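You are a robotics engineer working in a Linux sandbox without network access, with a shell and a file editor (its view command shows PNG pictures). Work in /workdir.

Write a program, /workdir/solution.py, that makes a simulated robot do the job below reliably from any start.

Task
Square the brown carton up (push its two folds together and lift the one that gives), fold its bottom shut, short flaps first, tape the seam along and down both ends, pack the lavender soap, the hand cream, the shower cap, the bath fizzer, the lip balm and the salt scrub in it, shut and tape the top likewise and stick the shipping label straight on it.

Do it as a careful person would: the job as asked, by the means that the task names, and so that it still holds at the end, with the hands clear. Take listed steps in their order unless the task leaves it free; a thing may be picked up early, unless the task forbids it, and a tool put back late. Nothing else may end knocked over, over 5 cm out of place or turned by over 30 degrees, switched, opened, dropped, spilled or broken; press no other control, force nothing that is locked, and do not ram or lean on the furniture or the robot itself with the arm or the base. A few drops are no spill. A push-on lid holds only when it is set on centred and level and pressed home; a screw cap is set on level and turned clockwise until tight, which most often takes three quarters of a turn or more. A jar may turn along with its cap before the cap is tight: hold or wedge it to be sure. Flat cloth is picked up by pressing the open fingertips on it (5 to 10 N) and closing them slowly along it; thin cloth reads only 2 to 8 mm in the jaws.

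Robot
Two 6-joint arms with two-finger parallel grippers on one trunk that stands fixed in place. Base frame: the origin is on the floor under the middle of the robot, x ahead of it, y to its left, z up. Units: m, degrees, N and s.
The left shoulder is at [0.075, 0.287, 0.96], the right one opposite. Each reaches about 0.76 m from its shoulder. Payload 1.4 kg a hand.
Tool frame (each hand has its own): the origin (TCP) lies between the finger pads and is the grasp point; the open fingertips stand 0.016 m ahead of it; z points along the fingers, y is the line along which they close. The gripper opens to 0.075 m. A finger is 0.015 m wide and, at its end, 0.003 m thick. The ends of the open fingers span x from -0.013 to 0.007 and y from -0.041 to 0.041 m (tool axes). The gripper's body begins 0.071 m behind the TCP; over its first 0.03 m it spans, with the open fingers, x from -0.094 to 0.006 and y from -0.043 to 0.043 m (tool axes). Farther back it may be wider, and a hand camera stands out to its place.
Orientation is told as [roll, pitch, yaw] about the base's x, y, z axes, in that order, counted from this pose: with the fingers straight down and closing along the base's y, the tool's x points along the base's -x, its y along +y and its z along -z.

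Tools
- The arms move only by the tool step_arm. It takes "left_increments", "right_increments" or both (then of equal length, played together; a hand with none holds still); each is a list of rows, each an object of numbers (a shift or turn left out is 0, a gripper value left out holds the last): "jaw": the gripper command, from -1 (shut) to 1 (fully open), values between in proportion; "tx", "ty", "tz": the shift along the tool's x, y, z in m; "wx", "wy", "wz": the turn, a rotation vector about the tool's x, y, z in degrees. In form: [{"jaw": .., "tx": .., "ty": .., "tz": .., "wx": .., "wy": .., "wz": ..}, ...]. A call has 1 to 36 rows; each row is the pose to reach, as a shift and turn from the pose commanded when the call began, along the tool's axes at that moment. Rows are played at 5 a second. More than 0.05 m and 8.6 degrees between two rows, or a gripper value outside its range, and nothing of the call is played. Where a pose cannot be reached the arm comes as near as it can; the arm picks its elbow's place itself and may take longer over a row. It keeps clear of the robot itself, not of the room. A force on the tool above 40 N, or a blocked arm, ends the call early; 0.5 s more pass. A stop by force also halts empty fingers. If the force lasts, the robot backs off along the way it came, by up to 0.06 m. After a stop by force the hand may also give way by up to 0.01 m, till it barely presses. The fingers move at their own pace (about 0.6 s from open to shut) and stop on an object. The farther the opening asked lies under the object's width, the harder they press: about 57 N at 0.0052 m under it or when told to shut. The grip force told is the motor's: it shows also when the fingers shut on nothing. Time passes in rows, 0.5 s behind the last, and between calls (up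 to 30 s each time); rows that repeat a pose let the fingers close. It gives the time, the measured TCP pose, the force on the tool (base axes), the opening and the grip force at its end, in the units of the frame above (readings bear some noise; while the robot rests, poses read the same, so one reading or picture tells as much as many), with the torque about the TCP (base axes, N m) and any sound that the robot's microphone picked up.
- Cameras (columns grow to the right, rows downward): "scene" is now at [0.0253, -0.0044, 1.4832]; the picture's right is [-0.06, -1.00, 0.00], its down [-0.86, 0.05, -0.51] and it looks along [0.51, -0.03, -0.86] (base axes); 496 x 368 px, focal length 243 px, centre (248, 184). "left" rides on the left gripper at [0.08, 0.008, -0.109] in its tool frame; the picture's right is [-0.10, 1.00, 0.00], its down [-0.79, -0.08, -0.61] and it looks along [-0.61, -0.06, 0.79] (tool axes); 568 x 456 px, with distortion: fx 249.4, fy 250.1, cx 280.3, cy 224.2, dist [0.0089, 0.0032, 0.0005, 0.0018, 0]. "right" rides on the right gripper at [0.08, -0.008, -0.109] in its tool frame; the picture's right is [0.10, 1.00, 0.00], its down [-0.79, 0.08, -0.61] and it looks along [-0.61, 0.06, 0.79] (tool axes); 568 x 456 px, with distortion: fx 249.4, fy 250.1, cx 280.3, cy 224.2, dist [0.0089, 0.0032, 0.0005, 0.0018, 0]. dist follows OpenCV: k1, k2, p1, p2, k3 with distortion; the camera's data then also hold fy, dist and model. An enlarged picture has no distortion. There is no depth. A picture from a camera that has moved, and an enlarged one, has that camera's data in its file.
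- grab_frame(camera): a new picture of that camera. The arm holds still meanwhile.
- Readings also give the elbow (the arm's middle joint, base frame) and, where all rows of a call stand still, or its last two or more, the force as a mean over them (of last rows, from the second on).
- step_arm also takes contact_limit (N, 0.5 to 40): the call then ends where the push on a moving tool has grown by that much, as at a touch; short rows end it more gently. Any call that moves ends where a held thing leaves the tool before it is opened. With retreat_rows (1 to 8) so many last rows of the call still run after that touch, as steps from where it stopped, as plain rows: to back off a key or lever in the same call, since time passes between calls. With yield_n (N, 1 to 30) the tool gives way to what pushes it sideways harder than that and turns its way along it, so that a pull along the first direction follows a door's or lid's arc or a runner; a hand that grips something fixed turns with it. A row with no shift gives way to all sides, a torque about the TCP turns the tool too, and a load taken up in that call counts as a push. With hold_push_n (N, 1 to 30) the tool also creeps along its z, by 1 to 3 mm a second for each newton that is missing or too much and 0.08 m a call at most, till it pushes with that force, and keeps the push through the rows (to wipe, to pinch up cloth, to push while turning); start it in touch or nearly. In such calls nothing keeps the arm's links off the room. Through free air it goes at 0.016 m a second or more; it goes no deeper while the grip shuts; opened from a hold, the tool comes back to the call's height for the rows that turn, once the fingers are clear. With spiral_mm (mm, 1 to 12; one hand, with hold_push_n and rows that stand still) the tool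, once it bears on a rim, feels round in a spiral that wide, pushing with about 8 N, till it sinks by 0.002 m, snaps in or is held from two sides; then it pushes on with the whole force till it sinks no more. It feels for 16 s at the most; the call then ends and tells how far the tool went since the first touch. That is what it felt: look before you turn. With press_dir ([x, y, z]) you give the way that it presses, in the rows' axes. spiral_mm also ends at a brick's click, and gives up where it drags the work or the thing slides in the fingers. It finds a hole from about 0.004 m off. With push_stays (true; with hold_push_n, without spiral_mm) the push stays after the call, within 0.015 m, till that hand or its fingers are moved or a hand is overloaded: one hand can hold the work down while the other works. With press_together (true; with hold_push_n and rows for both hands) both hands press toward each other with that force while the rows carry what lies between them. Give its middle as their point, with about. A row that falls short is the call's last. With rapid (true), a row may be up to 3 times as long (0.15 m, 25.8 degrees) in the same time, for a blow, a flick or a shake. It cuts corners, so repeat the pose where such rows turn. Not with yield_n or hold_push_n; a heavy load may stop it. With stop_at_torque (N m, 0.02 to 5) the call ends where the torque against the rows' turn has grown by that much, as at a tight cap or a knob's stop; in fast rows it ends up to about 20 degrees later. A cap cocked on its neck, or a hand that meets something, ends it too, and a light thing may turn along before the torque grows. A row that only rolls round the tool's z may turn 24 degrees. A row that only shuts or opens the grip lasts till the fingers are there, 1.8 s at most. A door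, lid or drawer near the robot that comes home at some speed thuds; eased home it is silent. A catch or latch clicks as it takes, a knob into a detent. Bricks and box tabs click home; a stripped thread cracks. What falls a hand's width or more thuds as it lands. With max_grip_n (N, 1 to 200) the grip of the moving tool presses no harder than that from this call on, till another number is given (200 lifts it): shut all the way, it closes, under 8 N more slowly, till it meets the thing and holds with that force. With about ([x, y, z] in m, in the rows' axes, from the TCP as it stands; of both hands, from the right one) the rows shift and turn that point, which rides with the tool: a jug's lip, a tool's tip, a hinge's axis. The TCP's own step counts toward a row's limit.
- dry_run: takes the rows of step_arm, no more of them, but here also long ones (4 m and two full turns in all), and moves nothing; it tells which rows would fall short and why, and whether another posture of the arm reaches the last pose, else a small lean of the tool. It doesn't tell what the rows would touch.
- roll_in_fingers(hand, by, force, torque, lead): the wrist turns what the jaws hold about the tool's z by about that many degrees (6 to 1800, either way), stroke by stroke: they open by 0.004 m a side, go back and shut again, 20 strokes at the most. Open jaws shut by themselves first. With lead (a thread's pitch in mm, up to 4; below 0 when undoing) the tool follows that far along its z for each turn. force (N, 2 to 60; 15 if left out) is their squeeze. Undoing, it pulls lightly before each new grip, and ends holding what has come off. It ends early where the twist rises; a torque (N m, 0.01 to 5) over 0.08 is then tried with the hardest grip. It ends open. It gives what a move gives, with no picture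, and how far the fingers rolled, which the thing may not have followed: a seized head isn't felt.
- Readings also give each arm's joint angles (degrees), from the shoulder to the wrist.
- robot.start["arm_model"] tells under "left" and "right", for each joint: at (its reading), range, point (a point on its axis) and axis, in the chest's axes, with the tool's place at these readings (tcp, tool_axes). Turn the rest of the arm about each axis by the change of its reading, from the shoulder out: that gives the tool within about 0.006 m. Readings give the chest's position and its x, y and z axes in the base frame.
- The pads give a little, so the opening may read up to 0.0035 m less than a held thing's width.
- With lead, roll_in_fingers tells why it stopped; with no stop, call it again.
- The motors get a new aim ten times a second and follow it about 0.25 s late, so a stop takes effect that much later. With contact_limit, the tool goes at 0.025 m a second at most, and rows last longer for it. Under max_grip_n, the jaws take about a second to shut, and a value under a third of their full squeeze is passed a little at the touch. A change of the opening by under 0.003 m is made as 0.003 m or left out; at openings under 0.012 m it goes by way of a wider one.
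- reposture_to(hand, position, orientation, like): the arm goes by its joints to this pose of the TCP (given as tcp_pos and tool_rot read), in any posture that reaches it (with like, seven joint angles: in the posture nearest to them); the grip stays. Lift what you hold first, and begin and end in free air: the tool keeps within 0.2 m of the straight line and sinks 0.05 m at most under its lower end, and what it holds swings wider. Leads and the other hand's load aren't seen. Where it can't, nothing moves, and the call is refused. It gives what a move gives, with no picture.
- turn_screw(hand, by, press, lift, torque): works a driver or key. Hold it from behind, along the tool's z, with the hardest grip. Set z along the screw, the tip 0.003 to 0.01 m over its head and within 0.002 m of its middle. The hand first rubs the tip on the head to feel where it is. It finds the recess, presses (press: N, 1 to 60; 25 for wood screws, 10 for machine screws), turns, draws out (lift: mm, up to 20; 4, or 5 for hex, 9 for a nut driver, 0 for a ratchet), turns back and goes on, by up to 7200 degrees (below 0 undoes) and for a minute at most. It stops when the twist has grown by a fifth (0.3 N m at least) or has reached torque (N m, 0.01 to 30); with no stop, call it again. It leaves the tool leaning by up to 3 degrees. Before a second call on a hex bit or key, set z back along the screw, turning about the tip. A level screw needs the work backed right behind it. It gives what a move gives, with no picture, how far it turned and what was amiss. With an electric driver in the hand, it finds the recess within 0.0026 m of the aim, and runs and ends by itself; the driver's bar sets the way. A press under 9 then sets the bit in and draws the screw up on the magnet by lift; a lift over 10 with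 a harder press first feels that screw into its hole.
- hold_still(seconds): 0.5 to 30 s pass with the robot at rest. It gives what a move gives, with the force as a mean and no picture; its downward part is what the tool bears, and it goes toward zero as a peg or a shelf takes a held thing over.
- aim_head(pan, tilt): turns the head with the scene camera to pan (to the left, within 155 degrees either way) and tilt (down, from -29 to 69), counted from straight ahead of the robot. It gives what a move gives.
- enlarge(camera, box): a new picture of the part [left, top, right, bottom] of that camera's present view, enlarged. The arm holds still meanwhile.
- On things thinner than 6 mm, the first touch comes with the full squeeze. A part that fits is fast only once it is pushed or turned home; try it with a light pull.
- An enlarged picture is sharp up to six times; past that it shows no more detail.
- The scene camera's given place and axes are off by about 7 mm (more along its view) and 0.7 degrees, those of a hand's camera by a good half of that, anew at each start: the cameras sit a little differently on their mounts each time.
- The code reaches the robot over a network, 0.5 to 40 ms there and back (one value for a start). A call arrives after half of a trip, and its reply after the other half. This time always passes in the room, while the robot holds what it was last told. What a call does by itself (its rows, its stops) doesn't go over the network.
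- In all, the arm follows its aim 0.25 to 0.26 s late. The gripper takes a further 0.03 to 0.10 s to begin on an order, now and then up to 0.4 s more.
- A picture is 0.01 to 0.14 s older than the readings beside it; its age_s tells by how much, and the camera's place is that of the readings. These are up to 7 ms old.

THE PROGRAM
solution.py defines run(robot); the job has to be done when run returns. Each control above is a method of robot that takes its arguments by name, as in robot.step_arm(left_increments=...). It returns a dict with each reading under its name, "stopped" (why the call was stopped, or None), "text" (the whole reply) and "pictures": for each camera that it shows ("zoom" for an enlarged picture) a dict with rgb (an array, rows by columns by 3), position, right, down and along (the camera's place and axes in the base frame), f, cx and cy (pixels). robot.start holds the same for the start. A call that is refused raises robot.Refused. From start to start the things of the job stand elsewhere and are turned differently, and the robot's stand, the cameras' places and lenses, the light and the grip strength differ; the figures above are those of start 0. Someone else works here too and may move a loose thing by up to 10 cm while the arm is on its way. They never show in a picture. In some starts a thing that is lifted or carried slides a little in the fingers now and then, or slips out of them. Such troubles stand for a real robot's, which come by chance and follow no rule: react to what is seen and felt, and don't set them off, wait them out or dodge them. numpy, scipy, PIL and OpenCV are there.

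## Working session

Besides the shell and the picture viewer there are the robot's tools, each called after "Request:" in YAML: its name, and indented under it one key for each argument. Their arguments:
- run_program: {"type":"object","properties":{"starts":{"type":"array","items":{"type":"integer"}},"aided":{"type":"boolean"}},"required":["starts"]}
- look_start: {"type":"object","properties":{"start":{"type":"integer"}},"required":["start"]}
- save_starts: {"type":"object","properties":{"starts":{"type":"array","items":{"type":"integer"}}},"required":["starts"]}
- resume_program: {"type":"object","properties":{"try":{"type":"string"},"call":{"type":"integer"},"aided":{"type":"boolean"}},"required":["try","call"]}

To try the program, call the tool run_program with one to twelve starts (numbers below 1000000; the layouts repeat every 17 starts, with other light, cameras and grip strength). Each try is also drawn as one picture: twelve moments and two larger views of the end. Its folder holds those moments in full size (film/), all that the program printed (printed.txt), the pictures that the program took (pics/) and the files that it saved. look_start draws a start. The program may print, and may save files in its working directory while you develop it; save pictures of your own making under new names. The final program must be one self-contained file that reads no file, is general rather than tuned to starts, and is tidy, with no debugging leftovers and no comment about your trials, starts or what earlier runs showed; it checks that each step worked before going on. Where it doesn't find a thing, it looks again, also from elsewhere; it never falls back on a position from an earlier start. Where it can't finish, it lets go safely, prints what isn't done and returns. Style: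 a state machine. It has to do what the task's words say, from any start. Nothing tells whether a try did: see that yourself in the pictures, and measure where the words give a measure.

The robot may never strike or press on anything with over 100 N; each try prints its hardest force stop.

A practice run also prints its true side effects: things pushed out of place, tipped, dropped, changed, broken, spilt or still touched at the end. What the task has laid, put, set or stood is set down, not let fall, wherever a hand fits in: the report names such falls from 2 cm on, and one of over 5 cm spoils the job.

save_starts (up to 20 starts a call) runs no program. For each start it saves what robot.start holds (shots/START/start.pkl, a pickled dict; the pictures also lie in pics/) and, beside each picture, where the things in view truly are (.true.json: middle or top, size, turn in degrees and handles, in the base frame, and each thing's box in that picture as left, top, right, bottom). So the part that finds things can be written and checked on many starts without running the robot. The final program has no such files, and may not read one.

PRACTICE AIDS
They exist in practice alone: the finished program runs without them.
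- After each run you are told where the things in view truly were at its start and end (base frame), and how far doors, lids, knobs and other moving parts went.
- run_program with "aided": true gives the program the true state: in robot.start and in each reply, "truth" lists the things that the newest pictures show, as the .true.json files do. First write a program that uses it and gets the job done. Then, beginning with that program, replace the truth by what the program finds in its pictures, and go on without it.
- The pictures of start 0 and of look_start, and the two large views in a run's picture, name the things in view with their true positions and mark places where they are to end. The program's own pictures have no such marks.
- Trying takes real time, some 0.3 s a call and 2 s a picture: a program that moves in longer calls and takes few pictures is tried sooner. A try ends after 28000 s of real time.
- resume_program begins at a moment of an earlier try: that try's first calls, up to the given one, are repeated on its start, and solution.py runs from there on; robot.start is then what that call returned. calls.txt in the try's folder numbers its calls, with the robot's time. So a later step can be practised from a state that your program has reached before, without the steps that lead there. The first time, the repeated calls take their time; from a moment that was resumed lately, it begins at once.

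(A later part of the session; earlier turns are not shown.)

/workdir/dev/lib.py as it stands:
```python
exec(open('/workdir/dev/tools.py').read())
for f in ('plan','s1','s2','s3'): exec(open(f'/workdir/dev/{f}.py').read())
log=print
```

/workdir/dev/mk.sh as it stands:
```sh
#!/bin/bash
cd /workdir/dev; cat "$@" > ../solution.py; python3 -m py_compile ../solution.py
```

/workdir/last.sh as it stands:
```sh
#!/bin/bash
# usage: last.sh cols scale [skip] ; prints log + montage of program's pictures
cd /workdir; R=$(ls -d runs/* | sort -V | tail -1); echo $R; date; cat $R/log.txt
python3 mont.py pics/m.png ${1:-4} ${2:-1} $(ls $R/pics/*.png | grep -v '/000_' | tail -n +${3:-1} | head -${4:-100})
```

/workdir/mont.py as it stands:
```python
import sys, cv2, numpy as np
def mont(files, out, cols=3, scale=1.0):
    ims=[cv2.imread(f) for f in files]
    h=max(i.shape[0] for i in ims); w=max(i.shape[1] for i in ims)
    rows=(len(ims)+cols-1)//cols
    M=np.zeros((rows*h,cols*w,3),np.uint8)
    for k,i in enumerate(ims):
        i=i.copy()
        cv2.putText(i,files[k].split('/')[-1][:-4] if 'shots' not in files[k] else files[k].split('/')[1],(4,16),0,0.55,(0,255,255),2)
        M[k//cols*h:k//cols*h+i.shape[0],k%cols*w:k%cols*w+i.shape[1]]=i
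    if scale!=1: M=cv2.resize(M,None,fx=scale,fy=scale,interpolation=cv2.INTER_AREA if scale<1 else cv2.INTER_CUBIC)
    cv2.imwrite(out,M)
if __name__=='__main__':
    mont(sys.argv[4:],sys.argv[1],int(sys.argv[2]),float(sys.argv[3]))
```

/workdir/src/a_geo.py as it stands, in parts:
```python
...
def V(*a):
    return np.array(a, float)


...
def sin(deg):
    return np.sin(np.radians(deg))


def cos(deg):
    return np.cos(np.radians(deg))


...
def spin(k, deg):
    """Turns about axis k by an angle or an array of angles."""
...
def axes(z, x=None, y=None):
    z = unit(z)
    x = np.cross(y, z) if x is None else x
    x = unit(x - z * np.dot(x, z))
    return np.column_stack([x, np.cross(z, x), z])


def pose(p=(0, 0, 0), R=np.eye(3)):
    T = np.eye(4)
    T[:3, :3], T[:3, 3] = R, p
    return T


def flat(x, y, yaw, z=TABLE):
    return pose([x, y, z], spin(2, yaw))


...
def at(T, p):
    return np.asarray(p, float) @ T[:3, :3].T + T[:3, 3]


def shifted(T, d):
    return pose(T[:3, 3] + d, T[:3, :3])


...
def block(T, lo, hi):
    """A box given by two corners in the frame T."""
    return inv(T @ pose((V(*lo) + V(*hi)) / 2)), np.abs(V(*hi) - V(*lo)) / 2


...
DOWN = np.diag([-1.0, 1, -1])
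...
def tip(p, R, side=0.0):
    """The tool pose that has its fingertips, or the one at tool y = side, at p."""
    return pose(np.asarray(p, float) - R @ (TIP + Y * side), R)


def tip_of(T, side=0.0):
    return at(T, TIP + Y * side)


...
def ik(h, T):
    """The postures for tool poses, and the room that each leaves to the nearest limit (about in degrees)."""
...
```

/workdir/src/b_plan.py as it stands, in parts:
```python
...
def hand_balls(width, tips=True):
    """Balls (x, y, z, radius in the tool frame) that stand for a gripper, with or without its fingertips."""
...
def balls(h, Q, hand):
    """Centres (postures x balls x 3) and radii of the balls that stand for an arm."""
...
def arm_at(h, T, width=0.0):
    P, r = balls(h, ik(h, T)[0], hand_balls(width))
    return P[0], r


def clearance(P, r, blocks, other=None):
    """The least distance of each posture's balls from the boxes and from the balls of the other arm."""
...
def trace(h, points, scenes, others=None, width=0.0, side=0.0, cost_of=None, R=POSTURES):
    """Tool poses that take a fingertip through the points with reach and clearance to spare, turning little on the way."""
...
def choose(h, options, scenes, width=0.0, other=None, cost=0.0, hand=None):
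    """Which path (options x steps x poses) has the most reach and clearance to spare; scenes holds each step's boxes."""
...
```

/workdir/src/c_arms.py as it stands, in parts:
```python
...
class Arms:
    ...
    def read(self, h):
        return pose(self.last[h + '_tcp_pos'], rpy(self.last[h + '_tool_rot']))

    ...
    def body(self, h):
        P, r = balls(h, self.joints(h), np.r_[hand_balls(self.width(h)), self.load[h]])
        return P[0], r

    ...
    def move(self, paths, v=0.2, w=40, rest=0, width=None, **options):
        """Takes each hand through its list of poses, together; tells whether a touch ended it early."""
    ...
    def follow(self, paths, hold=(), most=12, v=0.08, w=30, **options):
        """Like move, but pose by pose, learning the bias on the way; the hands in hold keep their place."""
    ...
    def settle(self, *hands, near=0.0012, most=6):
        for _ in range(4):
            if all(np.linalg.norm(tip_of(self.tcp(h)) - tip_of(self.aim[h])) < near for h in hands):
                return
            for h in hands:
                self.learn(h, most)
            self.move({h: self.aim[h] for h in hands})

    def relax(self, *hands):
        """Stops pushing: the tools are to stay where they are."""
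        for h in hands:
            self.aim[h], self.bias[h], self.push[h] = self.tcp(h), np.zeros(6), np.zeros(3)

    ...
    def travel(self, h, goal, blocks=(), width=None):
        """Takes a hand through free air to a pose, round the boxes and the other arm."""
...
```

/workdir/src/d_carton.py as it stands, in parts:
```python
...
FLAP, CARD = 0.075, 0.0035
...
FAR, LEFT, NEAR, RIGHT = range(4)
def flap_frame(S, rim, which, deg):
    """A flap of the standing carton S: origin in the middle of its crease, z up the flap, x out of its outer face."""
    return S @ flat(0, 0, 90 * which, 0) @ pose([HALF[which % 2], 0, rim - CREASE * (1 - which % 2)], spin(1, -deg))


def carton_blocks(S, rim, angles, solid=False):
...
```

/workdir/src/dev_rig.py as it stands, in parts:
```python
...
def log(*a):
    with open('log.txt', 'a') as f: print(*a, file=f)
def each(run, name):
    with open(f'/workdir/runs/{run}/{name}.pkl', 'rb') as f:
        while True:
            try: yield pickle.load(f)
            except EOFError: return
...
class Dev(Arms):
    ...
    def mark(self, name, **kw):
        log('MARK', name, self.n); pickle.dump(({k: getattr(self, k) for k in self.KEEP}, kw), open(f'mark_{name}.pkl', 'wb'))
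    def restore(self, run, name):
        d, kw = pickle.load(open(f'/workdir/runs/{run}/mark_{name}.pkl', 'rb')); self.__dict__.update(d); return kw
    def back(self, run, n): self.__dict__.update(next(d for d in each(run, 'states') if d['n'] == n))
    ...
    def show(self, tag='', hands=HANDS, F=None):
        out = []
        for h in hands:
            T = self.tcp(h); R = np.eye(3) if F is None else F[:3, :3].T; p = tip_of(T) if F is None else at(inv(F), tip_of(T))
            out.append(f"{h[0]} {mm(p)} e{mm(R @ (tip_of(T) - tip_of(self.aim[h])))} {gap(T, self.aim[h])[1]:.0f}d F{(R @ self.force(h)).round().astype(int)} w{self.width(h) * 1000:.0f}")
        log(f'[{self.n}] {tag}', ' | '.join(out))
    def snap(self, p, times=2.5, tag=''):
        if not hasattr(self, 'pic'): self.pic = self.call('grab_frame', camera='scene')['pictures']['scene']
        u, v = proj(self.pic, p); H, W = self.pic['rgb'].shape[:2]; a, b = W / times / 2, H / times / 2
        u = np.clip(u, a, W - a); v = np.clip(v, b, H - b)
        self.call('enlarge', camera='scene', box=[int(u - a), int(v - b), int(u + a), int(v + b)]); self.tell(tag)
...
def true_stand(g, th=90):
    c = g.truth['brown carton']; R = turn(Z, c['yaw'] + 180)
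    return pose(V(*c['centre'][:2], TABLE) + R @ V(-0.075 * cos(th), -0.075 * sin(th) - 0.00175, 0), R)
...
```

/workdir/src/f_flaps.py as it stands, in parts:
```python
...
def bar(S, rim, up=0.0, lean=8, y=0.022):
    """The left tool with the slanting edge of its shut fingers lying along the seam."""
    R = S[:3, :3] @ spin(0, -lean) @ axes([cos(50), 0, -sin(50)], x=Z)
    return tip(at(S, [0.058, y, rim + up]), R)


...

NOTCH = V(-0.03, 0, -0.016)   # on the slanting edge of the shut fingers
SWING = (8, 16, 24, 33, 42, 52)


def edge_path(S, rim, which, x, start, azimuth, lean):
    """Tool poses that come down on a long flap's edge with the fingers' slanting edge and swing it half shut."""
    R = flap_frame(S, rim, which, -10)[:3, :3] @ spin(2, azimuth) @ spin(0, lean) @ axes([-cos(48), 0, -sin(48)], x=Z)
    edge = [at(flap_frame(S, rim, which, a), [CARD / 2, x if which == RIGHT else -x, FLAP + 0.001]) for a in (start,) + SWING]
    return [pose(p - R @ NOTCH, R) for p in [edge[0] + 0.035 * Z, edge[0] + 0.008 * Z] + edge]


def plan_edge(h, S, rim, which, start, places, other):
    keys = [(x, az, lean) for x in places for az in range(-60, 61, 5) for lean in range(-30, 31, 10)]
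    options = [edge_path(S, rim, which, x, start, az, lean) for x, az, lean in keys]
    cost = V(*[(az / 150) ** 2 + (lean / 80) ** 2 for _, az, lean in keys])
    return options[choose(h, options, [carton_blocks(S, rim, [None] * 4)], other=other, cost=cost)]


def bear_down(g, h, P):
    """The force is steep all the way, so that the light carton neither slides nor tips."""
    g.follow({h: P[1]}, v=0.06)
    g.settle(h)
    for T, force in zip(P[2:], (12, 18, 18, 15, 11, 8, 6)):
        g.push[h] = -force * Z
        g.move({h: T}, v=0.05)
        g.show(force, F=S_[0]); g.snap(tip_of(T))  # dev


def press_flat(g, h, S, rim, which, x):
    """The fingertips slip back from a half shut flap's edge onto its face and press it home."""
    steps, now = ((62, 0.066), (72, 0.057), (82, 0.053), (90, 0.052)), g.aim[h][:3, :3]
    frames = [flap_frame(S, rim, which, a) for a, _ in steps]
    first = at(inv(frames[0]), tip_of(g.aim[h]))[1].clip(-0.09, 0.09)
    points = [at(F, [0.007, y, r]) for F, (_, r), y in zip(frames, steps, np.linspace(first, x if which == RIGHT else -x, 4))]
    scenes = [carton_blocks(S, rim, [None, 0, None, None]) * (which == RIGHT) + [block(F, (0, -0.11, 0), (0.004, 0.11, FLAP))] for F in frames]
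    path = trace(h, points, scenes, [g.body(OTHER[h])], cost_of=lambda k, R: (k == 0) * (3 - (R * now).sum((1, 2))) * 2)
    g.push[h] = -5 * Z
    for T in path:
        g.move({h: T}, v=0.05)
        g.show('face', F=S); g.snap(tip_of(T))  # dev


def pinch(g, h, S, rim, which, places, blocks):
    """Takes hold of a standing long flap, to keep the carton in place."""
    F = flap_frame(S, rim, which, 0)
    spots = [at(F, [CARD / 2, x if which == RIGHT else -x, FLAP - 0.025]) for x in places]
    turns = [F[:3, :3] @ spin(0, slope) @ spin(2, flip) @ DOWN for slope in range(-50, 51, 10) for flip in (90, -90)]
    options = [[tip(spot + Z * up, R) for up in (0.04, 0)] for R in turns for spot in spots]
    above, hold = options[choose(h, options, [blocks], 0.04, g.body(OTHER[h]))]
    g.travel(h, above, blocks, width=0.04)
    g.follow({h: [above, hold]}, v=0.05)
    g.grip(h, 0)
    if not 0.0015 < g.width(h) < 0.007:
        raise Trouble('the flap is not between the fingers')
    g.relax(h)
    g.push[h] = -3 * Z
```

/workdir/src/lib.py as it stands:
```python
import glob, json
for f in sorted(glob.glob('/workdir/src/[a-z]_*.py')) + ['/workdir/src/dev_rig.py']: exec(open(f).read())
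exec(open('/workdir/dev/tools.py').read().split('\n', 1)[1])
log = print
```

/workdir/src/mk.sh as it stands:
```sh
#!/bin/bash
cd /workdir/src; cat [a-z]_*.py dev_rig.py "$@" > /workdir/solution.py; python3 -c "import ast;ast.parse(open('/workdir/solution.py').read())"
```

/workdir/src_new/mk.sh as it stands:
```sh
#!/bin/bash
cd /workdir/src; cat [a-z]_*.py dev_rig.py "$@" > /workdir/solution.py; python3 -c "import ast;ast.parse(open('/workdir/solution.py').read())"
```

View /workdir/pics/m.png

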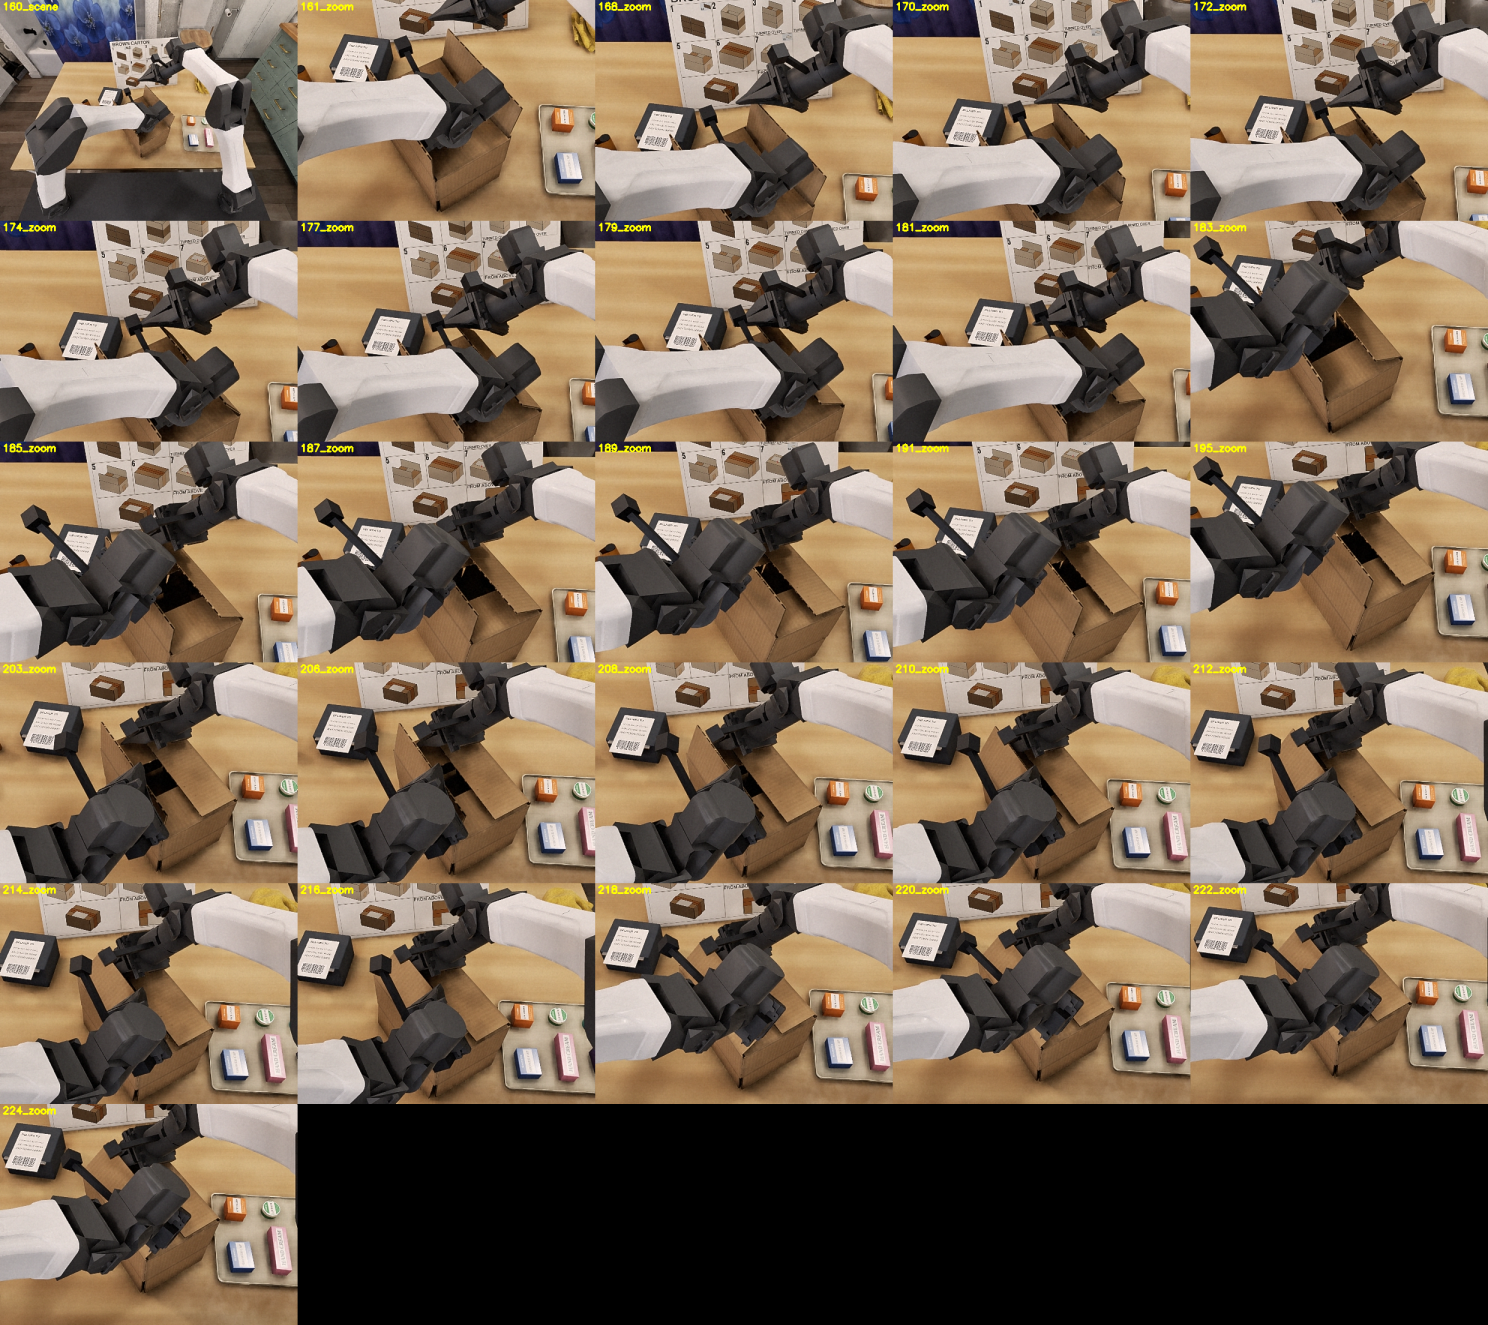

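```bash
cd /workdir
ls pics | head -80; ls runs/009_start11/pics | head -30
```

```text
m.png
m2.png
v.png
000_left.json
000_left.png
000_right.json
000_right.png
000_scene.json
000_scene.png
004_scene.json
004_scene.png
005_zoom.json
005_zoom.png
006_zoom.json
006_zoom.png
007_zoom.json
007_zoom.png
```

```bash
cd /workdir/src; python3 - <<'E'
s=open('f_flaps.py').read()
a=s.index("NOTCH ="); b=s.index("def pinch")
s=s[:a]+'''NOTCH = V(-0.03, 0, -0.016)   # on the slanting edge of the shut fingers
SWING = {8: 18, 16: 18, 24: 15, 33: 11, 42: 8, 52: 6, 64: 5, 75: 5, 86: 5}   # a long flap's angles, and the force at each


def edge_path(S, rim, which, x, start, azimuth, lean):
    """Tool poses that come down on a long flap's edge with the fingers' slanting edge and swing it shut."""
    R, path = spin(2, azimuth) @ spin(0, lean) @ axes([-cos(48), 0, -sin(48)], x=Z), []
    for a in (start, *SWING):
        edge = at(flap_frame(S, rim, which, a), [CARD / 2, x if which == RIGHT else -x, FLAP + 0.001])
        path.append(pose(edge, flap_frame(S, rim, which, max(-10, a - 80))[:3, :3] @ R) @ pose(-NOTCH))
    return [shifted(path[0], 0.035 * Z), shifted(path[0], 0.008 * Z)] + path


def plan_edge(h, S, rim, which, start, places, other, angles):
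    keys = [(x, az, lean) for x in places for az in range(-60, 61, 5) for lean in range(-30, 31, 10)]
    options = [edge_path(S, rim, which, x, start, az, lean) for x, az, lean in keys]
    cost = V(*[(az / 150) ** 2 + (lean / 80) ** 2 for _, az, lean in keys])
    return options[choose(h, [P[:9] for P in options], [carton_blocks(S, rim, angles)], other=other, cost=cost)]


def crease_long(g, h, path, midway=lambda: None):
    """Bends a long flap flat and lets it come back. The force is steep, so that the light carton neither slides nor tips."""
    g.follow({h: path[1]}, v=0.06)
    g.settle(h)
    for T, (deg, force) in zip(path[2:], [(0, 12), *SWING.items()]):
        g.push[h] = -force * Z
        g.move({h: T}, v=0.05)
        if deg == 52:
            midway()
        if deg in (24, 52, 86): g.show(deg, F=S_[0]); g.snap(tip_of(T))  # dev
    g.push[h] = np.zeros(3)
    g.move({h: path[-2:5:-1] + [shifted(path[6], Z * up) for up in (0.01, 0.04)]}, v=0.06)


def face_arc(S, rim, which, x, start, reach=0.054):
    """The way of a fingertip that presses a creased long flap flat."""
    along = x if which == RIGHT else -x
    return [at(flap_frame(S, rim, which, a), [0.006, along, reach]) for a in np.linspace(start - 16, 90, 7)]


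def lowest(R, width=0.0):
    """How far the lowest corner of a fingertip lies under its middle."""
    return 0.007 * abs(R[2, 0]) + 0.003 * abs(R[2, 1])


def shut_long(g, S, rim, start, keep_clear):
    """Presses both long flaps flat and leaves the right hand on them, with a finger on each."""
    x, turns = 0.06, [S[:3, :3] @ spin(2, across) @ spin(1, lean) @ spin(2, flip) @ DOWN
                      for across in range(-60, 61, 10) for lean in range(-50, 51, 5) for flip in (0, 180)]
    options, arc = [], face_arc(S, rim, RIGHT, x, start)
    for R in turns:
        y = R[:, 1] * np.sign(R[:, 1] @ S[:3, 1])
        width = min(0.075, 0.042 / (y @ S[:3, 1]))
        options.append([tip(p + y * (width + 0.003) / 2, R) for p in arc])
    best = choose('right', options, [keep_clear + [block(S, (-0.115, -0.08, 0), (0.115, 0.08, rim))]], 0.06)
    right, width = options[best], min(0.075, 0.042 / abs(turns[best][:, 1] @ S[:3, 1]))
    log(S[:3, :3].T @ turns[best], width)  # dev
    scenes = [carton_blocks(S, rim, (None, a + 8, None, start)) for a in np.linspace(start, 90, 7)]
    left = trace('left', face_arc(S, rim, LEFT, -0.05, start), scenes, [arm_at('right', right[-1], width)])
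    blocks = carton_blocks(S, rim, (None, start, None, start), True)
    g.travel('left', left[0], blocks, width=0)
    g.settle('left')
    g.move({'left': left[1:]}, v=0.05)
    g.push['left'] = -9 * Z
    g.follow({'left': [left[-1]] * 2})
    g.show('L2', F=S); g.snap(at(S, Z * rim))  # dev
    g.travel('right', right[0], carton_blocks(S, rim, (None, 90, None, start), True), width=width)
    g.settle('right')
    g.move({'right': right[1:]}, v=0.05)
    g.push['right'] = -15 * Z
    g.follow({'right': [right[-1]] * 2})
    g.show('both', F=S); g.snap(at(S, Z * rim))  # dev
    g.relax('left')
    g.move({'left': shifted(g.aim['left'], 0.05 * Z)}, v=0.06)
    g.follow({'right': [right[-1]] * 2})


'''+s[b:]
open('f_flaps.py','w').write(s)
E
cat > x1.py <<'E'
S_=[0]
def trial(g):
    S=g.restore('043_start11','two')['S']; rim=0.176; C=at(S,Z*rim); S_[0]=S
    blocks=carton_blocks(S,rim,(65,0,65,-10),True)
    P=plan_edge('right',S,rim,RIGHT,-10,(0.05,0.065,0.08),arm_at('left',bar(S,rim)),[None]*4)
    g.travel('right',P[0],blocks,width=0)
    g.travel('left',bar(S,rim,0.05,10,0.015),blocks,width=0)
    g.follow({'left':[bar(S,rim,0.03,8,0.018),bar(S,rim,0.01),bar(S,rim,-0.008)]},v=0.05); g.show('bar',F=S); g.snap(C)
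    out=[bar(S,rim,0.01,10),bar(S,rim,0.04,15,0.025),bar(S,rim,0.08,25,0.04),bar(S,rim,0.12,35,0.06)]
    crease_long(g,'right',P,lambda: g.move({'left':out},v=0.08)); g.snap(C); S=true_stand(g,90)
    g.travel('right',pose([0.35,-0.3,1.0],DOWN),carton_blocks(S,rim,(90,0,90,30),True)); g.snap(C)
    P=plan_edge('left',S,rim,LEFT,0,(-0.04,0,0.04),g.body('right'),[None,None,None,30])
    g.travel('left',P[0],carton_blocks(S,rim,(90,0,90,30),True),width=0)
    crease_long(g,'left',P); g.snap(C); S=true_stand(g,90); g.mark('four',S=S)
    shut_long(g,S,rim,33,[block(S,(-0.25,-0.032,rim-0.07),(0.0,0.3,rim+0.3))]); g.show('held',F=S); g.snap(C); S=true_stand(g,90); g.mark('held',S=S)
    t=g.truth['tape gun'] if 'tape gun' in g.truth else None; log([k for k in g.truth], t)
E
./mk.sh x1.py
```

```text
(no output)
```

Request:
resume_program:
  try: "043_start11"
  call: 122
  aided: true

```text
start 11: the program ran to its end; ended at 240 s after 68 calls; force stops 1, the hardest at 42 N; side effects: pc carton back bottom is still touched; picture: runs/047_start11/film.png
truly, at the start (base frame, m): lavender soap middle [0.336, -0.424, 0.758], turned -1.0 degrees; brown carton inside top [0.382, 0.14, 0.818], turned -79.0 degrees; hand cream middle [0.356, -0.34, 0.759], turned -7.0 degrees; shower cap middle [0.342, -0.254, 0.757], turned -1.0 degrees; bath fizzer middle [0.457, -0.262, 0.762], turned -7.0 degrees; lip balm middle [0.459, -0.347, 0.754], turned -4.0 degrees; salt scrub middle [0.441, -0.428, 0.762], turned -4.0 degrees; shipping label middle [0.589, 0.221, 0.815], turned -99.0 degrees; brown carton front bottom flap middle [0.339, 0.132, 0.742], turned to 0.0 degrees (shut 90.0, open 0.0); brown carton back bottom flap middle [0.367,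 -0.015, 0.751], turned to 0.0 degrees (shut 90.0, open 0.0); brown carton left bottom flap middle [0.336, 0.167, 0.748], turned to 0.0 degrees (shut 90.0, open 0.0); brown carton right bottom flap middle [0.377, -0.049, 0.744], turned to -0.0 degrees (shut 90.0, open 0.0); gift tray middle [0.391, -0.342, 0.745], turned -4.0 degrees; brown carton back wall middle [0.454, 0.001, 0.751], turned to 178.0 degrees (shut 90.0, open 0.0); brown carton left wall middle [0.419, 0.183, 0.748], turned to 2.0 degrees (shut 90.0, open 0.0); brown carton right wall middle [0.461, -0.034, 0.744], turned to 2.0 degrees (shut 90.0, open 0.0)
truly, at the end (base frame, m): brown carton middle [0.34, 0.095, 0.866], turned -145.0 degrees; lavender soap middle [0.336, -0.424, 0.758], turned -1.0 degrees; brown carton inside top [0.384, 0.033, 0.911], turned -145.0 degrees; hand cream middle [0.356, -0.34, 0.759], turned -7.0 degrees; shower cap middle [0.342, -0.254, 0.757], turned -1.0 degrees; bath fizzer middle [0.457, -0.262, 0.762], turned -7.0 degrees; lip balm middle [0.459, -0.347, 0.754], turned -4.0 degrees; salt scrub middle [0.441, -0.428, 0.762], turned -4.0 degrees; shipping label middle [0.589, 0.221, 0.815], turned -99.0 degrees; brown carton back bottom flap middle [0.406, -0.006, 0.936], turned to 60.1 degrees (shut 90.0, open 0.0); brown carton front bottom flap middle [0.358, 0.071, 0.94], turned to 52.8 degrees (shut 90.0, open 0.0); brown carton right bottom flap middle [0.323, -0.011, 0.914], turned to 88.5 degrees (shut 90.0, open 0.0); brown carton left bottom flap middle [0.443, 0.074, 0.914], turned to 88.2 degrees (shut 90.0, open 0.0); brown carton back wall middle [0.425, -0.033, 0.866], turned to 91.5 degrees (shut 90.0, open 0.0); brown carton right wall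 middle [0.291, -0.033, 0.866], turned to 88.5 degrees (shut 90.0, open 0.0); brown carton left wall middle [0.475, 0.095, 0.866], turned to 88.5 degrees (shut 90.0, open 0.0)
truly, parts that move: brown carton front bottom flap turns from 90 (shut) to 0 (open) degrees: 0 at the start, -1 to 90.3 on the way, 52.8 at the end; brown carton back bottom flap turns from 90 (shut) to 0 (open) degrees: 0 at the start, -12.5 to 86.7 on the way, 60.1 at the end; brown carton left bottom flap turns from 90 (shut) to 0 (open) degrees: 0 at the start, 0 to 97.7 on the way, 88.2 at the end; brown carton right bottom flap turns from 90 (shut) to 0 (open) degrees: -0 at the start, -0 to 103.5 on the way, 88.5 at the end; brown carton back wall turns from 90 (shut) to 0 (open) degrees: 178 at the start, 90.1 to 178 on the way, 91.5 at the end; brown carton left wall turns from 90 (shut) to 0 (open) degrees: 2 at the start, 2 to 89.9 on the way, 88.5 at the end; brown carton right wall turns from 90 (shut) to 0 (open) degrees: 2 at the start, 2 to 89.9 on the way, 88.5 at the end; brown carton right top flap turns from 90 (shut) to 0 (open) degrees: -0 at the start, -0 to -0 on the way, -0 at the end
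```

```bash
cd /workdir; ./last.sh 5 0.6 2
```

```text
runs/047_start11
   choose right 418 room 10 clear 15 apart 27
[128] bar l [ 60  21 172] e[ 2 -1  4] 1d F[ 0  0 -4] w0 | r [ 96 -51 290] e[ 3 -3  1] 1d F[ 2 -1  1] w0
       [346  83 866]y-146t90 bB=-10 bw=93 fB=-0 fT=0 lB=98 lT=1 lw=87 rB=103 rw=87
[139] 24 l [ 60  21 172] e[ 2 -1  4] 1d F[ 2 -1 -3] w0 | r [ 90   1 255] e[-2  5  5] 3d F[ -2  -2 -16] w0
       [346  83 866]y-146t90 bB=28 bw=93 fB=-0 fT=0 lB=98 lT=1 lw=87 rB=103 rw=87
[144] 52 l [ 57  61 291] e[-1  1 -5] 2d F[1 2 0] w0 | r [ 92  27 231] e[-1  2  3] 1d F[ 2  0 -5] w0
       [345  85 866]y-147t90 bB=53 bw=92 fB=-1 fT=0 lB=86 lT=1 lw=88 rB=89 rw=88
[148] 86 l [ 57  61 290] e[-1  1 -6] 2d F[0 3 0] w0 | r [ 92  45 187] e[-1  3 12] 2d F[  6  -1 -13] w0
       [344  86 867]y-147t90 bB=81 bT=-0 bw=92 fB=-1 fT=2 lB=89 lT=1 lw=88 rB=90
       [345  86 866]y-146t90 bB=39 bw=92 fB=-1 fT=2 lB=83 lT=1 lw=88 rB=88 rw=88
       [345  86 866]y-146t90 bB=39 bw=92 fB=-1 fT=2 lB=83 lw=88 rB=88 rw=88
   choose left 359 room 28 clear 21 apart 301
[163] 24 l [  3  21 254] e[-2 -2  7] 3d F[  2   0 -15] w0 | r [-209 -243  244] e[2 0 0] 1d F[-1  0  1] w0
       [342  91 866]y-146t90 bB=31 bw=90 fB=31 fT=6 lB=85 lT=1 lw=90 rB=85 rw=90
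[167] 52 l [  5  -5 223] e[-1  2 -2] 0d F[ 1  1 -6] w0 | r [-209 -243  244] e[2 0 0] 1d F[-1  1  0] w0
       [341  92 866]y-146t90 bB=31 bT=1 bw=91 fB=59 fT=7 lB=88 lw=89 rB=87 rw=89
[171] 86 l [  5 -23 184] e[ 0 -1  7] 1d F[  2  -2 -17] w0 | r [-209 -243  244] e[2 0 0] 1d F[-2  1  0] w0
       [345  86 866]y-146t90 bB=31 bT=4 bw=92 fB=90 lB=90 lT=1 lw=88 rB=90 rw=88
       [346  85 866]y-146t90 bB=31 bw=92 fB=48 fT=1 lB=88 lT=1 lw=88 rB=87 rw=88
MARK four 174
   choose right 505 room -2 clear -25 apart 9000
[[ 0.3214  0.866   0.383 ]
 [ 0.5567 -0.5     0.6634]
 [ 0.766  -0.     -0.6428]] 0.075
   trace left 0.0 39/45 40/42 41/37 41/33 41/27 40/21 39/15
[179] L2 l [-50  19 185] e[ 0 -2  3] 1d F[-1  1 -6] w0 | r [-210 -245  244] e[2 0 0] 1d F[0 0 0] w0
       [353  76 866]y-144t90 bB=31 bw=92 fB=90 fT=2 lB=90 lw=88 rB=90 rT=-0 rw=88
   call 185 | right hand out of reach, approached as far as the arm can: row 8 (row 8: joint 6 at its end (1 is at the shoulder); short by 0.007 m and 1.0 degrees)
   call 186 | right hand out of reach, approached as far as the arm can: row 3 (row 3: joint 6 at its end (1 is at the shoulder); short by 0.008 m and 2.0 degrees)
[187] both l [-49  23 182] e[1 2 0] 1d F[ 1 -2 -9] w0 | r [ 18   9 203] e[-8 11 21] 6d F[ -2   2 -36] w75
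       [343  89 864]y-144t90 bB=87 bw=92 fB=90 fT=15 lB=90 lw=88 rB=90 rT=-0 rw=88
   call 190 | stopped in row 1 (right hand): the force on the tool passed its limit at 42 N (the readings are from after the stop); the commanded pose is now the measured one
TROUBLE stopped in row 1 (right hand): the force on the tool passed its limit at 42 N (the readings are from after the stop); the commanded pose is now the measured one
[190]  l [334  14 972] e[-1  1  0] 0d F[ 1 -1  1] w0 | r [397  43 958] e[0 0 0] 0d F[  1   1 -12] w75
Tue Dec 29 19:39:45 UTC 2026
```

```bash
cd /workdir; ls runs/009_start11/pics/*.png runs/002_start1/pics/*.png runs/003_start3/pics/*.png | head -60; python3 mont.py pics/m2.png 3 1.3 runs/009_start11/pics/00[5-7]_zoom.png runs/009_start0/pics/00[5-7]_zoom.png
```

```text
runs/002_start1/pics/000_left.png
runs/002_start1/pics/000_right.png
runs/002_start1/pics/000_scene.png
runs/003_start3/pics/000_left.png
runs/003_start3/pics/000_right.png
runs/003_start3/pics/000_scene.png
runs/003_start3/pics/004_scene.png
runs/003_start3/pics/005_zoom.png
runs/003_start3/pics/006_zoom.png
runs/003_start3/pics/007_zoom.png
runs/003_start3/pics/008_zoom.png
runs/003_start3/pics/009_zoom.png
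runs/009_start11/pics/000_left.png
runs/009_start11/pics/000_right.png
runs/009_start11/pics/000_scene.png
runs/009_start11/pics/004_scene.png
runs/009_start11/pics/005_zoom.png
runs/009_start11/pics/006_zoom.png
runs/009_start11/pics/007_zoom.png
```

View /workdir/pics/m2.png

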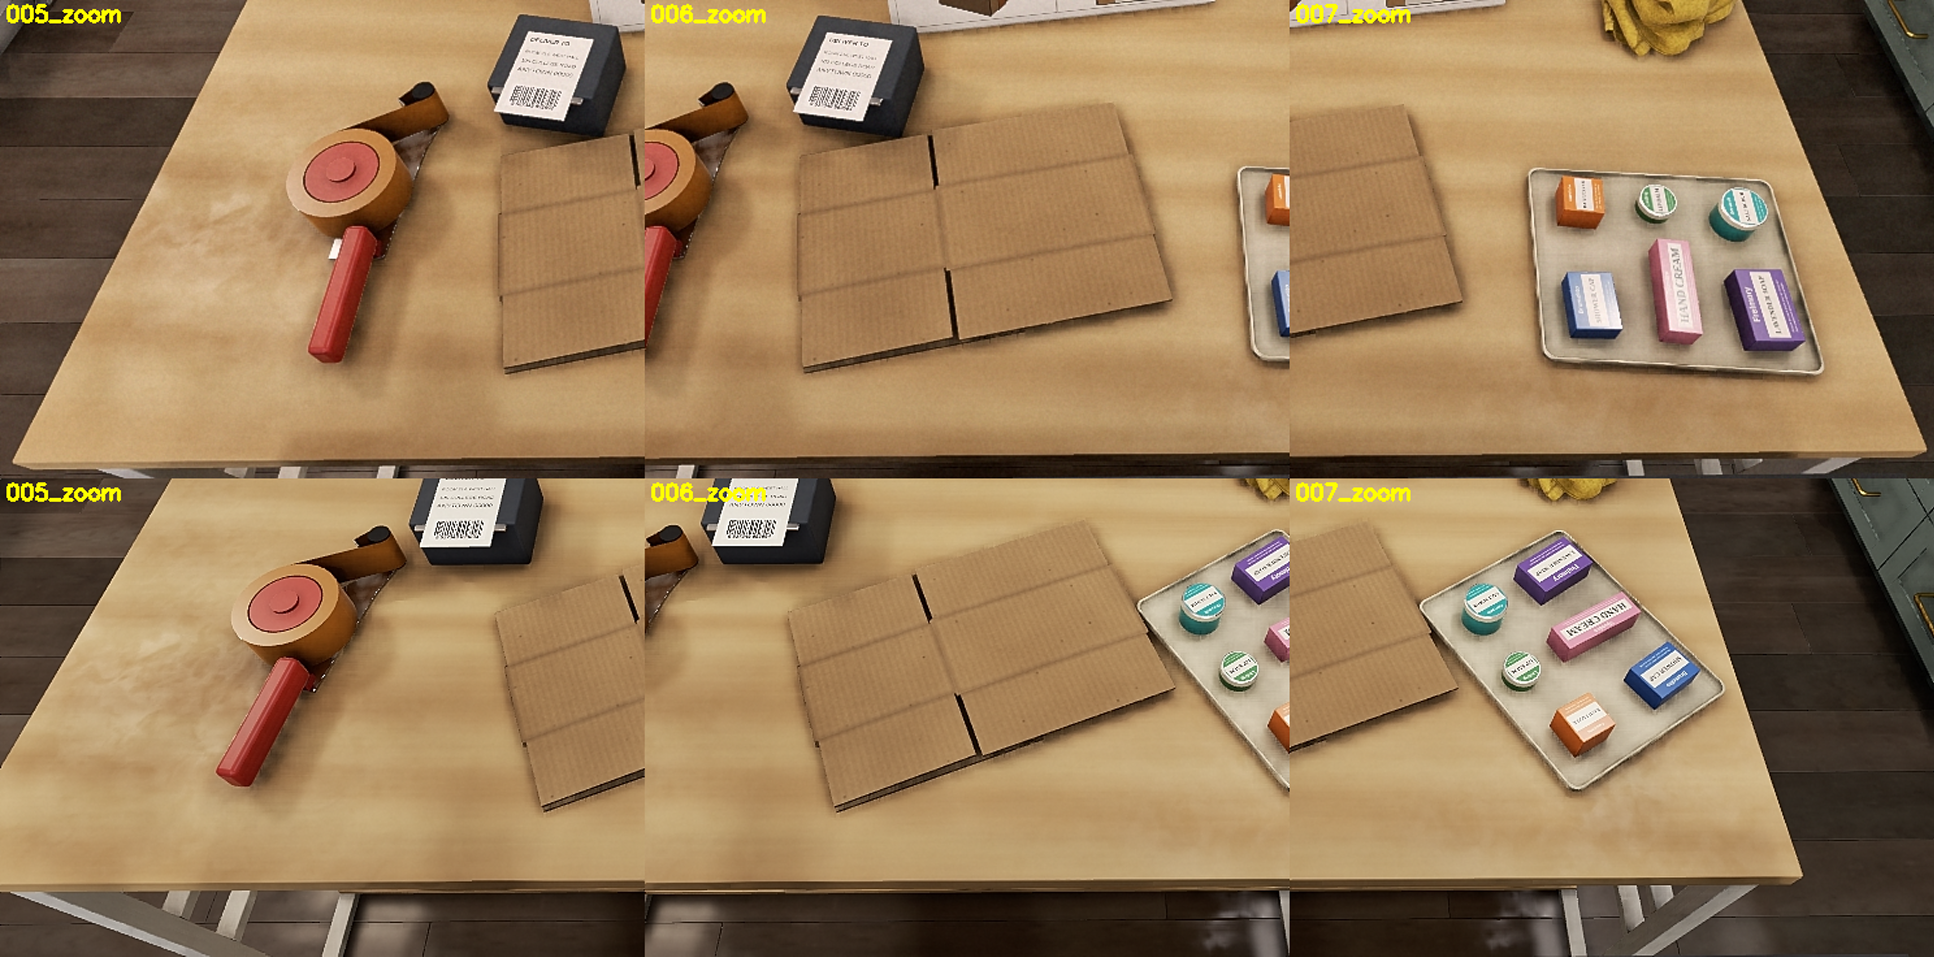

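```bash
cd /workdir; for r in 004 005 006 007 008; do ls runs/${r}_start3/pics/*.png | grep -v 000_ | wc -l; done; python3 mont.py pics/m2.png 5 0.7 $(ls runs/00[4-6]_start3/pics/*.png | grep -v 000_ | head -20)
```

```text
17
12
12
0
5
```

View /workdir/pics/m2.png

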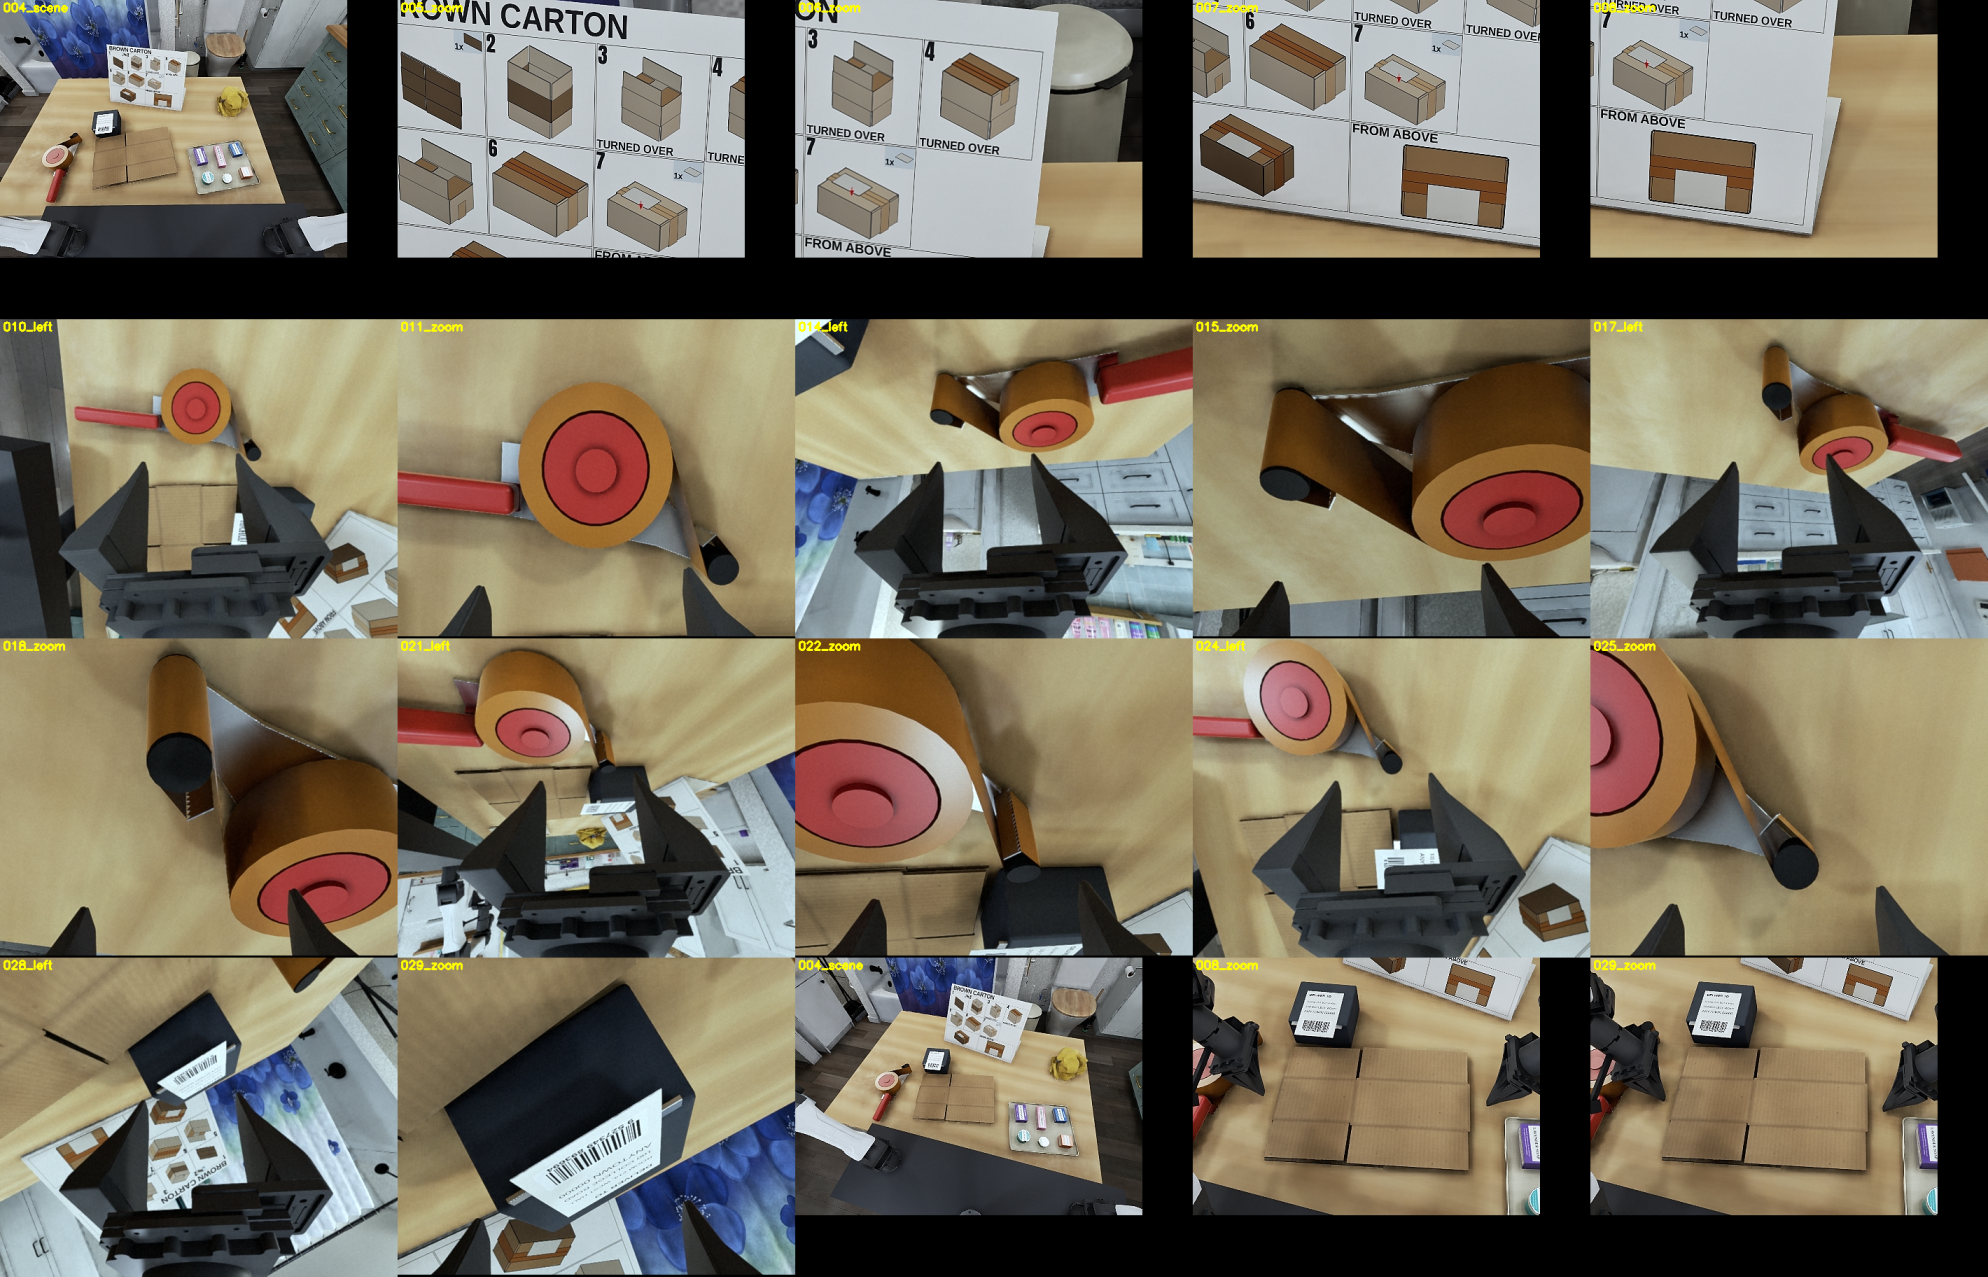

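```bash
cd /workdir/src; cat > g_tape.py <<'E'
ROLLER = 0.012             # radius; the gun's frame lies in its middle, x from the handle to the nose, y toward the roll
ROLL = V(-0.105, 0.058, 0)
GUN_HALF = 0.029


def gun_blocks(G):
    return [block(G, (-0.29, 0.025, -0.018), (-0.15, 0.047, 0.018)), block(G, (-0.16, 0.003, -GUN_HALF), (-0.05, 0.113, GUN_HALF)),
            block(G, (-0.06, -0.013, -GUN_HALF), (0.013, 0.04, GUN_HALF))]


GUN_BALLS = np.array([(0, 0, z, 0.016) for z in (-0.015, 0.015)] + [(-0.04, 0.025, 0, 0.03), (*ROLL, 0.06)] + [(x, 0.036, 0, 0.02) for x in (-0.21, -0.245, -0.275)])


def gun_grasp(back=0.19, pitch=10):
    """The left tool on the gun's handle, in the gun's frame."""
    return pose([-back, 0.036, 0], spin(1, -pitch) @ spin(2, 180) @ DOWN)


def gun_pose(S, x, z, tilt):
    """The gun over the seam with its roller at x, z; with no tilt it points straight down."""
    return S @ pose([x, 0, z], spin(1, tilt) @ np.column_stack([-Z, -X, Y]))
E
cat > /tmp/o.py <<'E'
exec(open('/workdir/src/lib.py').read())
S=flat(.389,.02,34)
print(gun_grasp())
for rim in (.176,.1045):
  path=[(-0.1255,rim-0.05,0),(-0.1255,rim+0.015,0),(-0.03,rim+0.015,0),(0.03,rim+.015,25),(0.1255,rim+0.015,58),(0.1255,rim-0.055,58),(0.135,rim-0.06,35)]
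  for pitch in (-20,-10,0,10,20):
    print(rim,pitch,ik('left',np.array([gun_pose(S,*p)@gun_grasp(.19,pitch) for p in path]))[1].round())
  G=gun_pose(S,-0.03,rim+.015,0); O=arm_at('left',G@gun_grasp(),.02); G0=gun_pose(S,-0.1255,rim-.05,0)
  for x in (.06,.08):
    res=[]
    for across in range(-60,61,10):
      for lean in range(-50,51,5):
        for flip in (0,180):
          R=S[:3,:3]@spin(2,across)@spin(1,lean)@spin(2,flip)@DOWN; y=R[:,1]*np.sign(R[:,1]@S[:3,1]); w=min(.075,.042/(y@S[:3,1]))
          T=np.array([tip(p+y*(w+.003)/2,R) for p in face_arc(S,rim,RIGHT,x,33)]); Q,room=ik('right',T); b=balls('right',Q[-1:],hand_balls(w,False))
          res.append((room.min(),clearance(*b,gun_blocks(G)+gun_blocks(G0),O)[0]*1000,clearance(*b,[block(S,(-.115,-.08,0),(.115,.08,rim))])[0]*1000,across,lean,flip))
    res.sort(key=lambda r:-min(r[0],r[1]/2,r[2]*2)); print(x); print(np.array(res[:5]).round())
E
python3 /tmp/o.py
```

```text
[[ 0.9848 -0.      0.1736 -0.19  ]
 [-0.     -1.      0.      0.036 ]
 [ 0.1736 -0.     -0.9848  0.    ]
 [ 0.      0.      0.      1.    ]]
0.176 -20 [-2. 20. 20. 19. 26. 14.  5.]
0.176 -10 [23. 33. 33. 38. 38. 26. 22.]
0.176 0 [30. 42. 42. 48. 29. 29. 33.]
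0.176 10 [39. 52. 52. 44. 20. 20. 28.]
0.176 20 [50. 58. 58. 41.  4. 11. 25.]
0.06
[[ 12. -12.  23.  50. -30.   0.]
 [ 25. -14.  20.  40. -40.   0.]
 [ 17. -15.  22.  50. -35.   0.]
 [ 31. -17.  19.  40. -45.   0.]
 [ 13. -18.  23.  40. -30.   0.]]
0.08
[[ 11.  -2.  22.  50. -35.   0.]
 [ 25.  -4.  19.  40. -45.   0.]
 [ 16.  -4.  20.  50. -40.   0.]
 [ 21.  -7.  19.  50. -45.   0.]
 [  4.  -8.  23.  60. -30.   0.]]
0.1045 -20 [-28.  -4.  -4.  -1.  13.   3.  -8.]
0.1045 -10 [-3. 21. 21. 19. 25. 15.  9.]
0.1045 0 [21. 29. 29. 42. 29. 29. 31.]
0.1045 10 [28. 38. 38. 44. 20. 20. 28.]
0.1045 20 [37. 48. 48. 42. 11. 15. 26.]
0.06
[[ 23. -13.  23.  50. -30.   0.]
 [ 36. -14.  20.  40. -40.   0.]
 [ 28. -15.  22.  50. -35.   0.]
 [ 42. -17.  19.  40. -45.   0.]
 [ 30. -18.  22.  40. -35.   0.]]
0.08
[[ 22.  -2.  22.  50. -35.   0.]
 [ 36.  -4.  19.  40. -45.   0.]
 [ 27.  -4.  20.  50. -40.   0.]
 [ 32.  -7.  19.  50. -45.   0.]
 [ 15.  -8.  23.  60. -30.   0.]]
```

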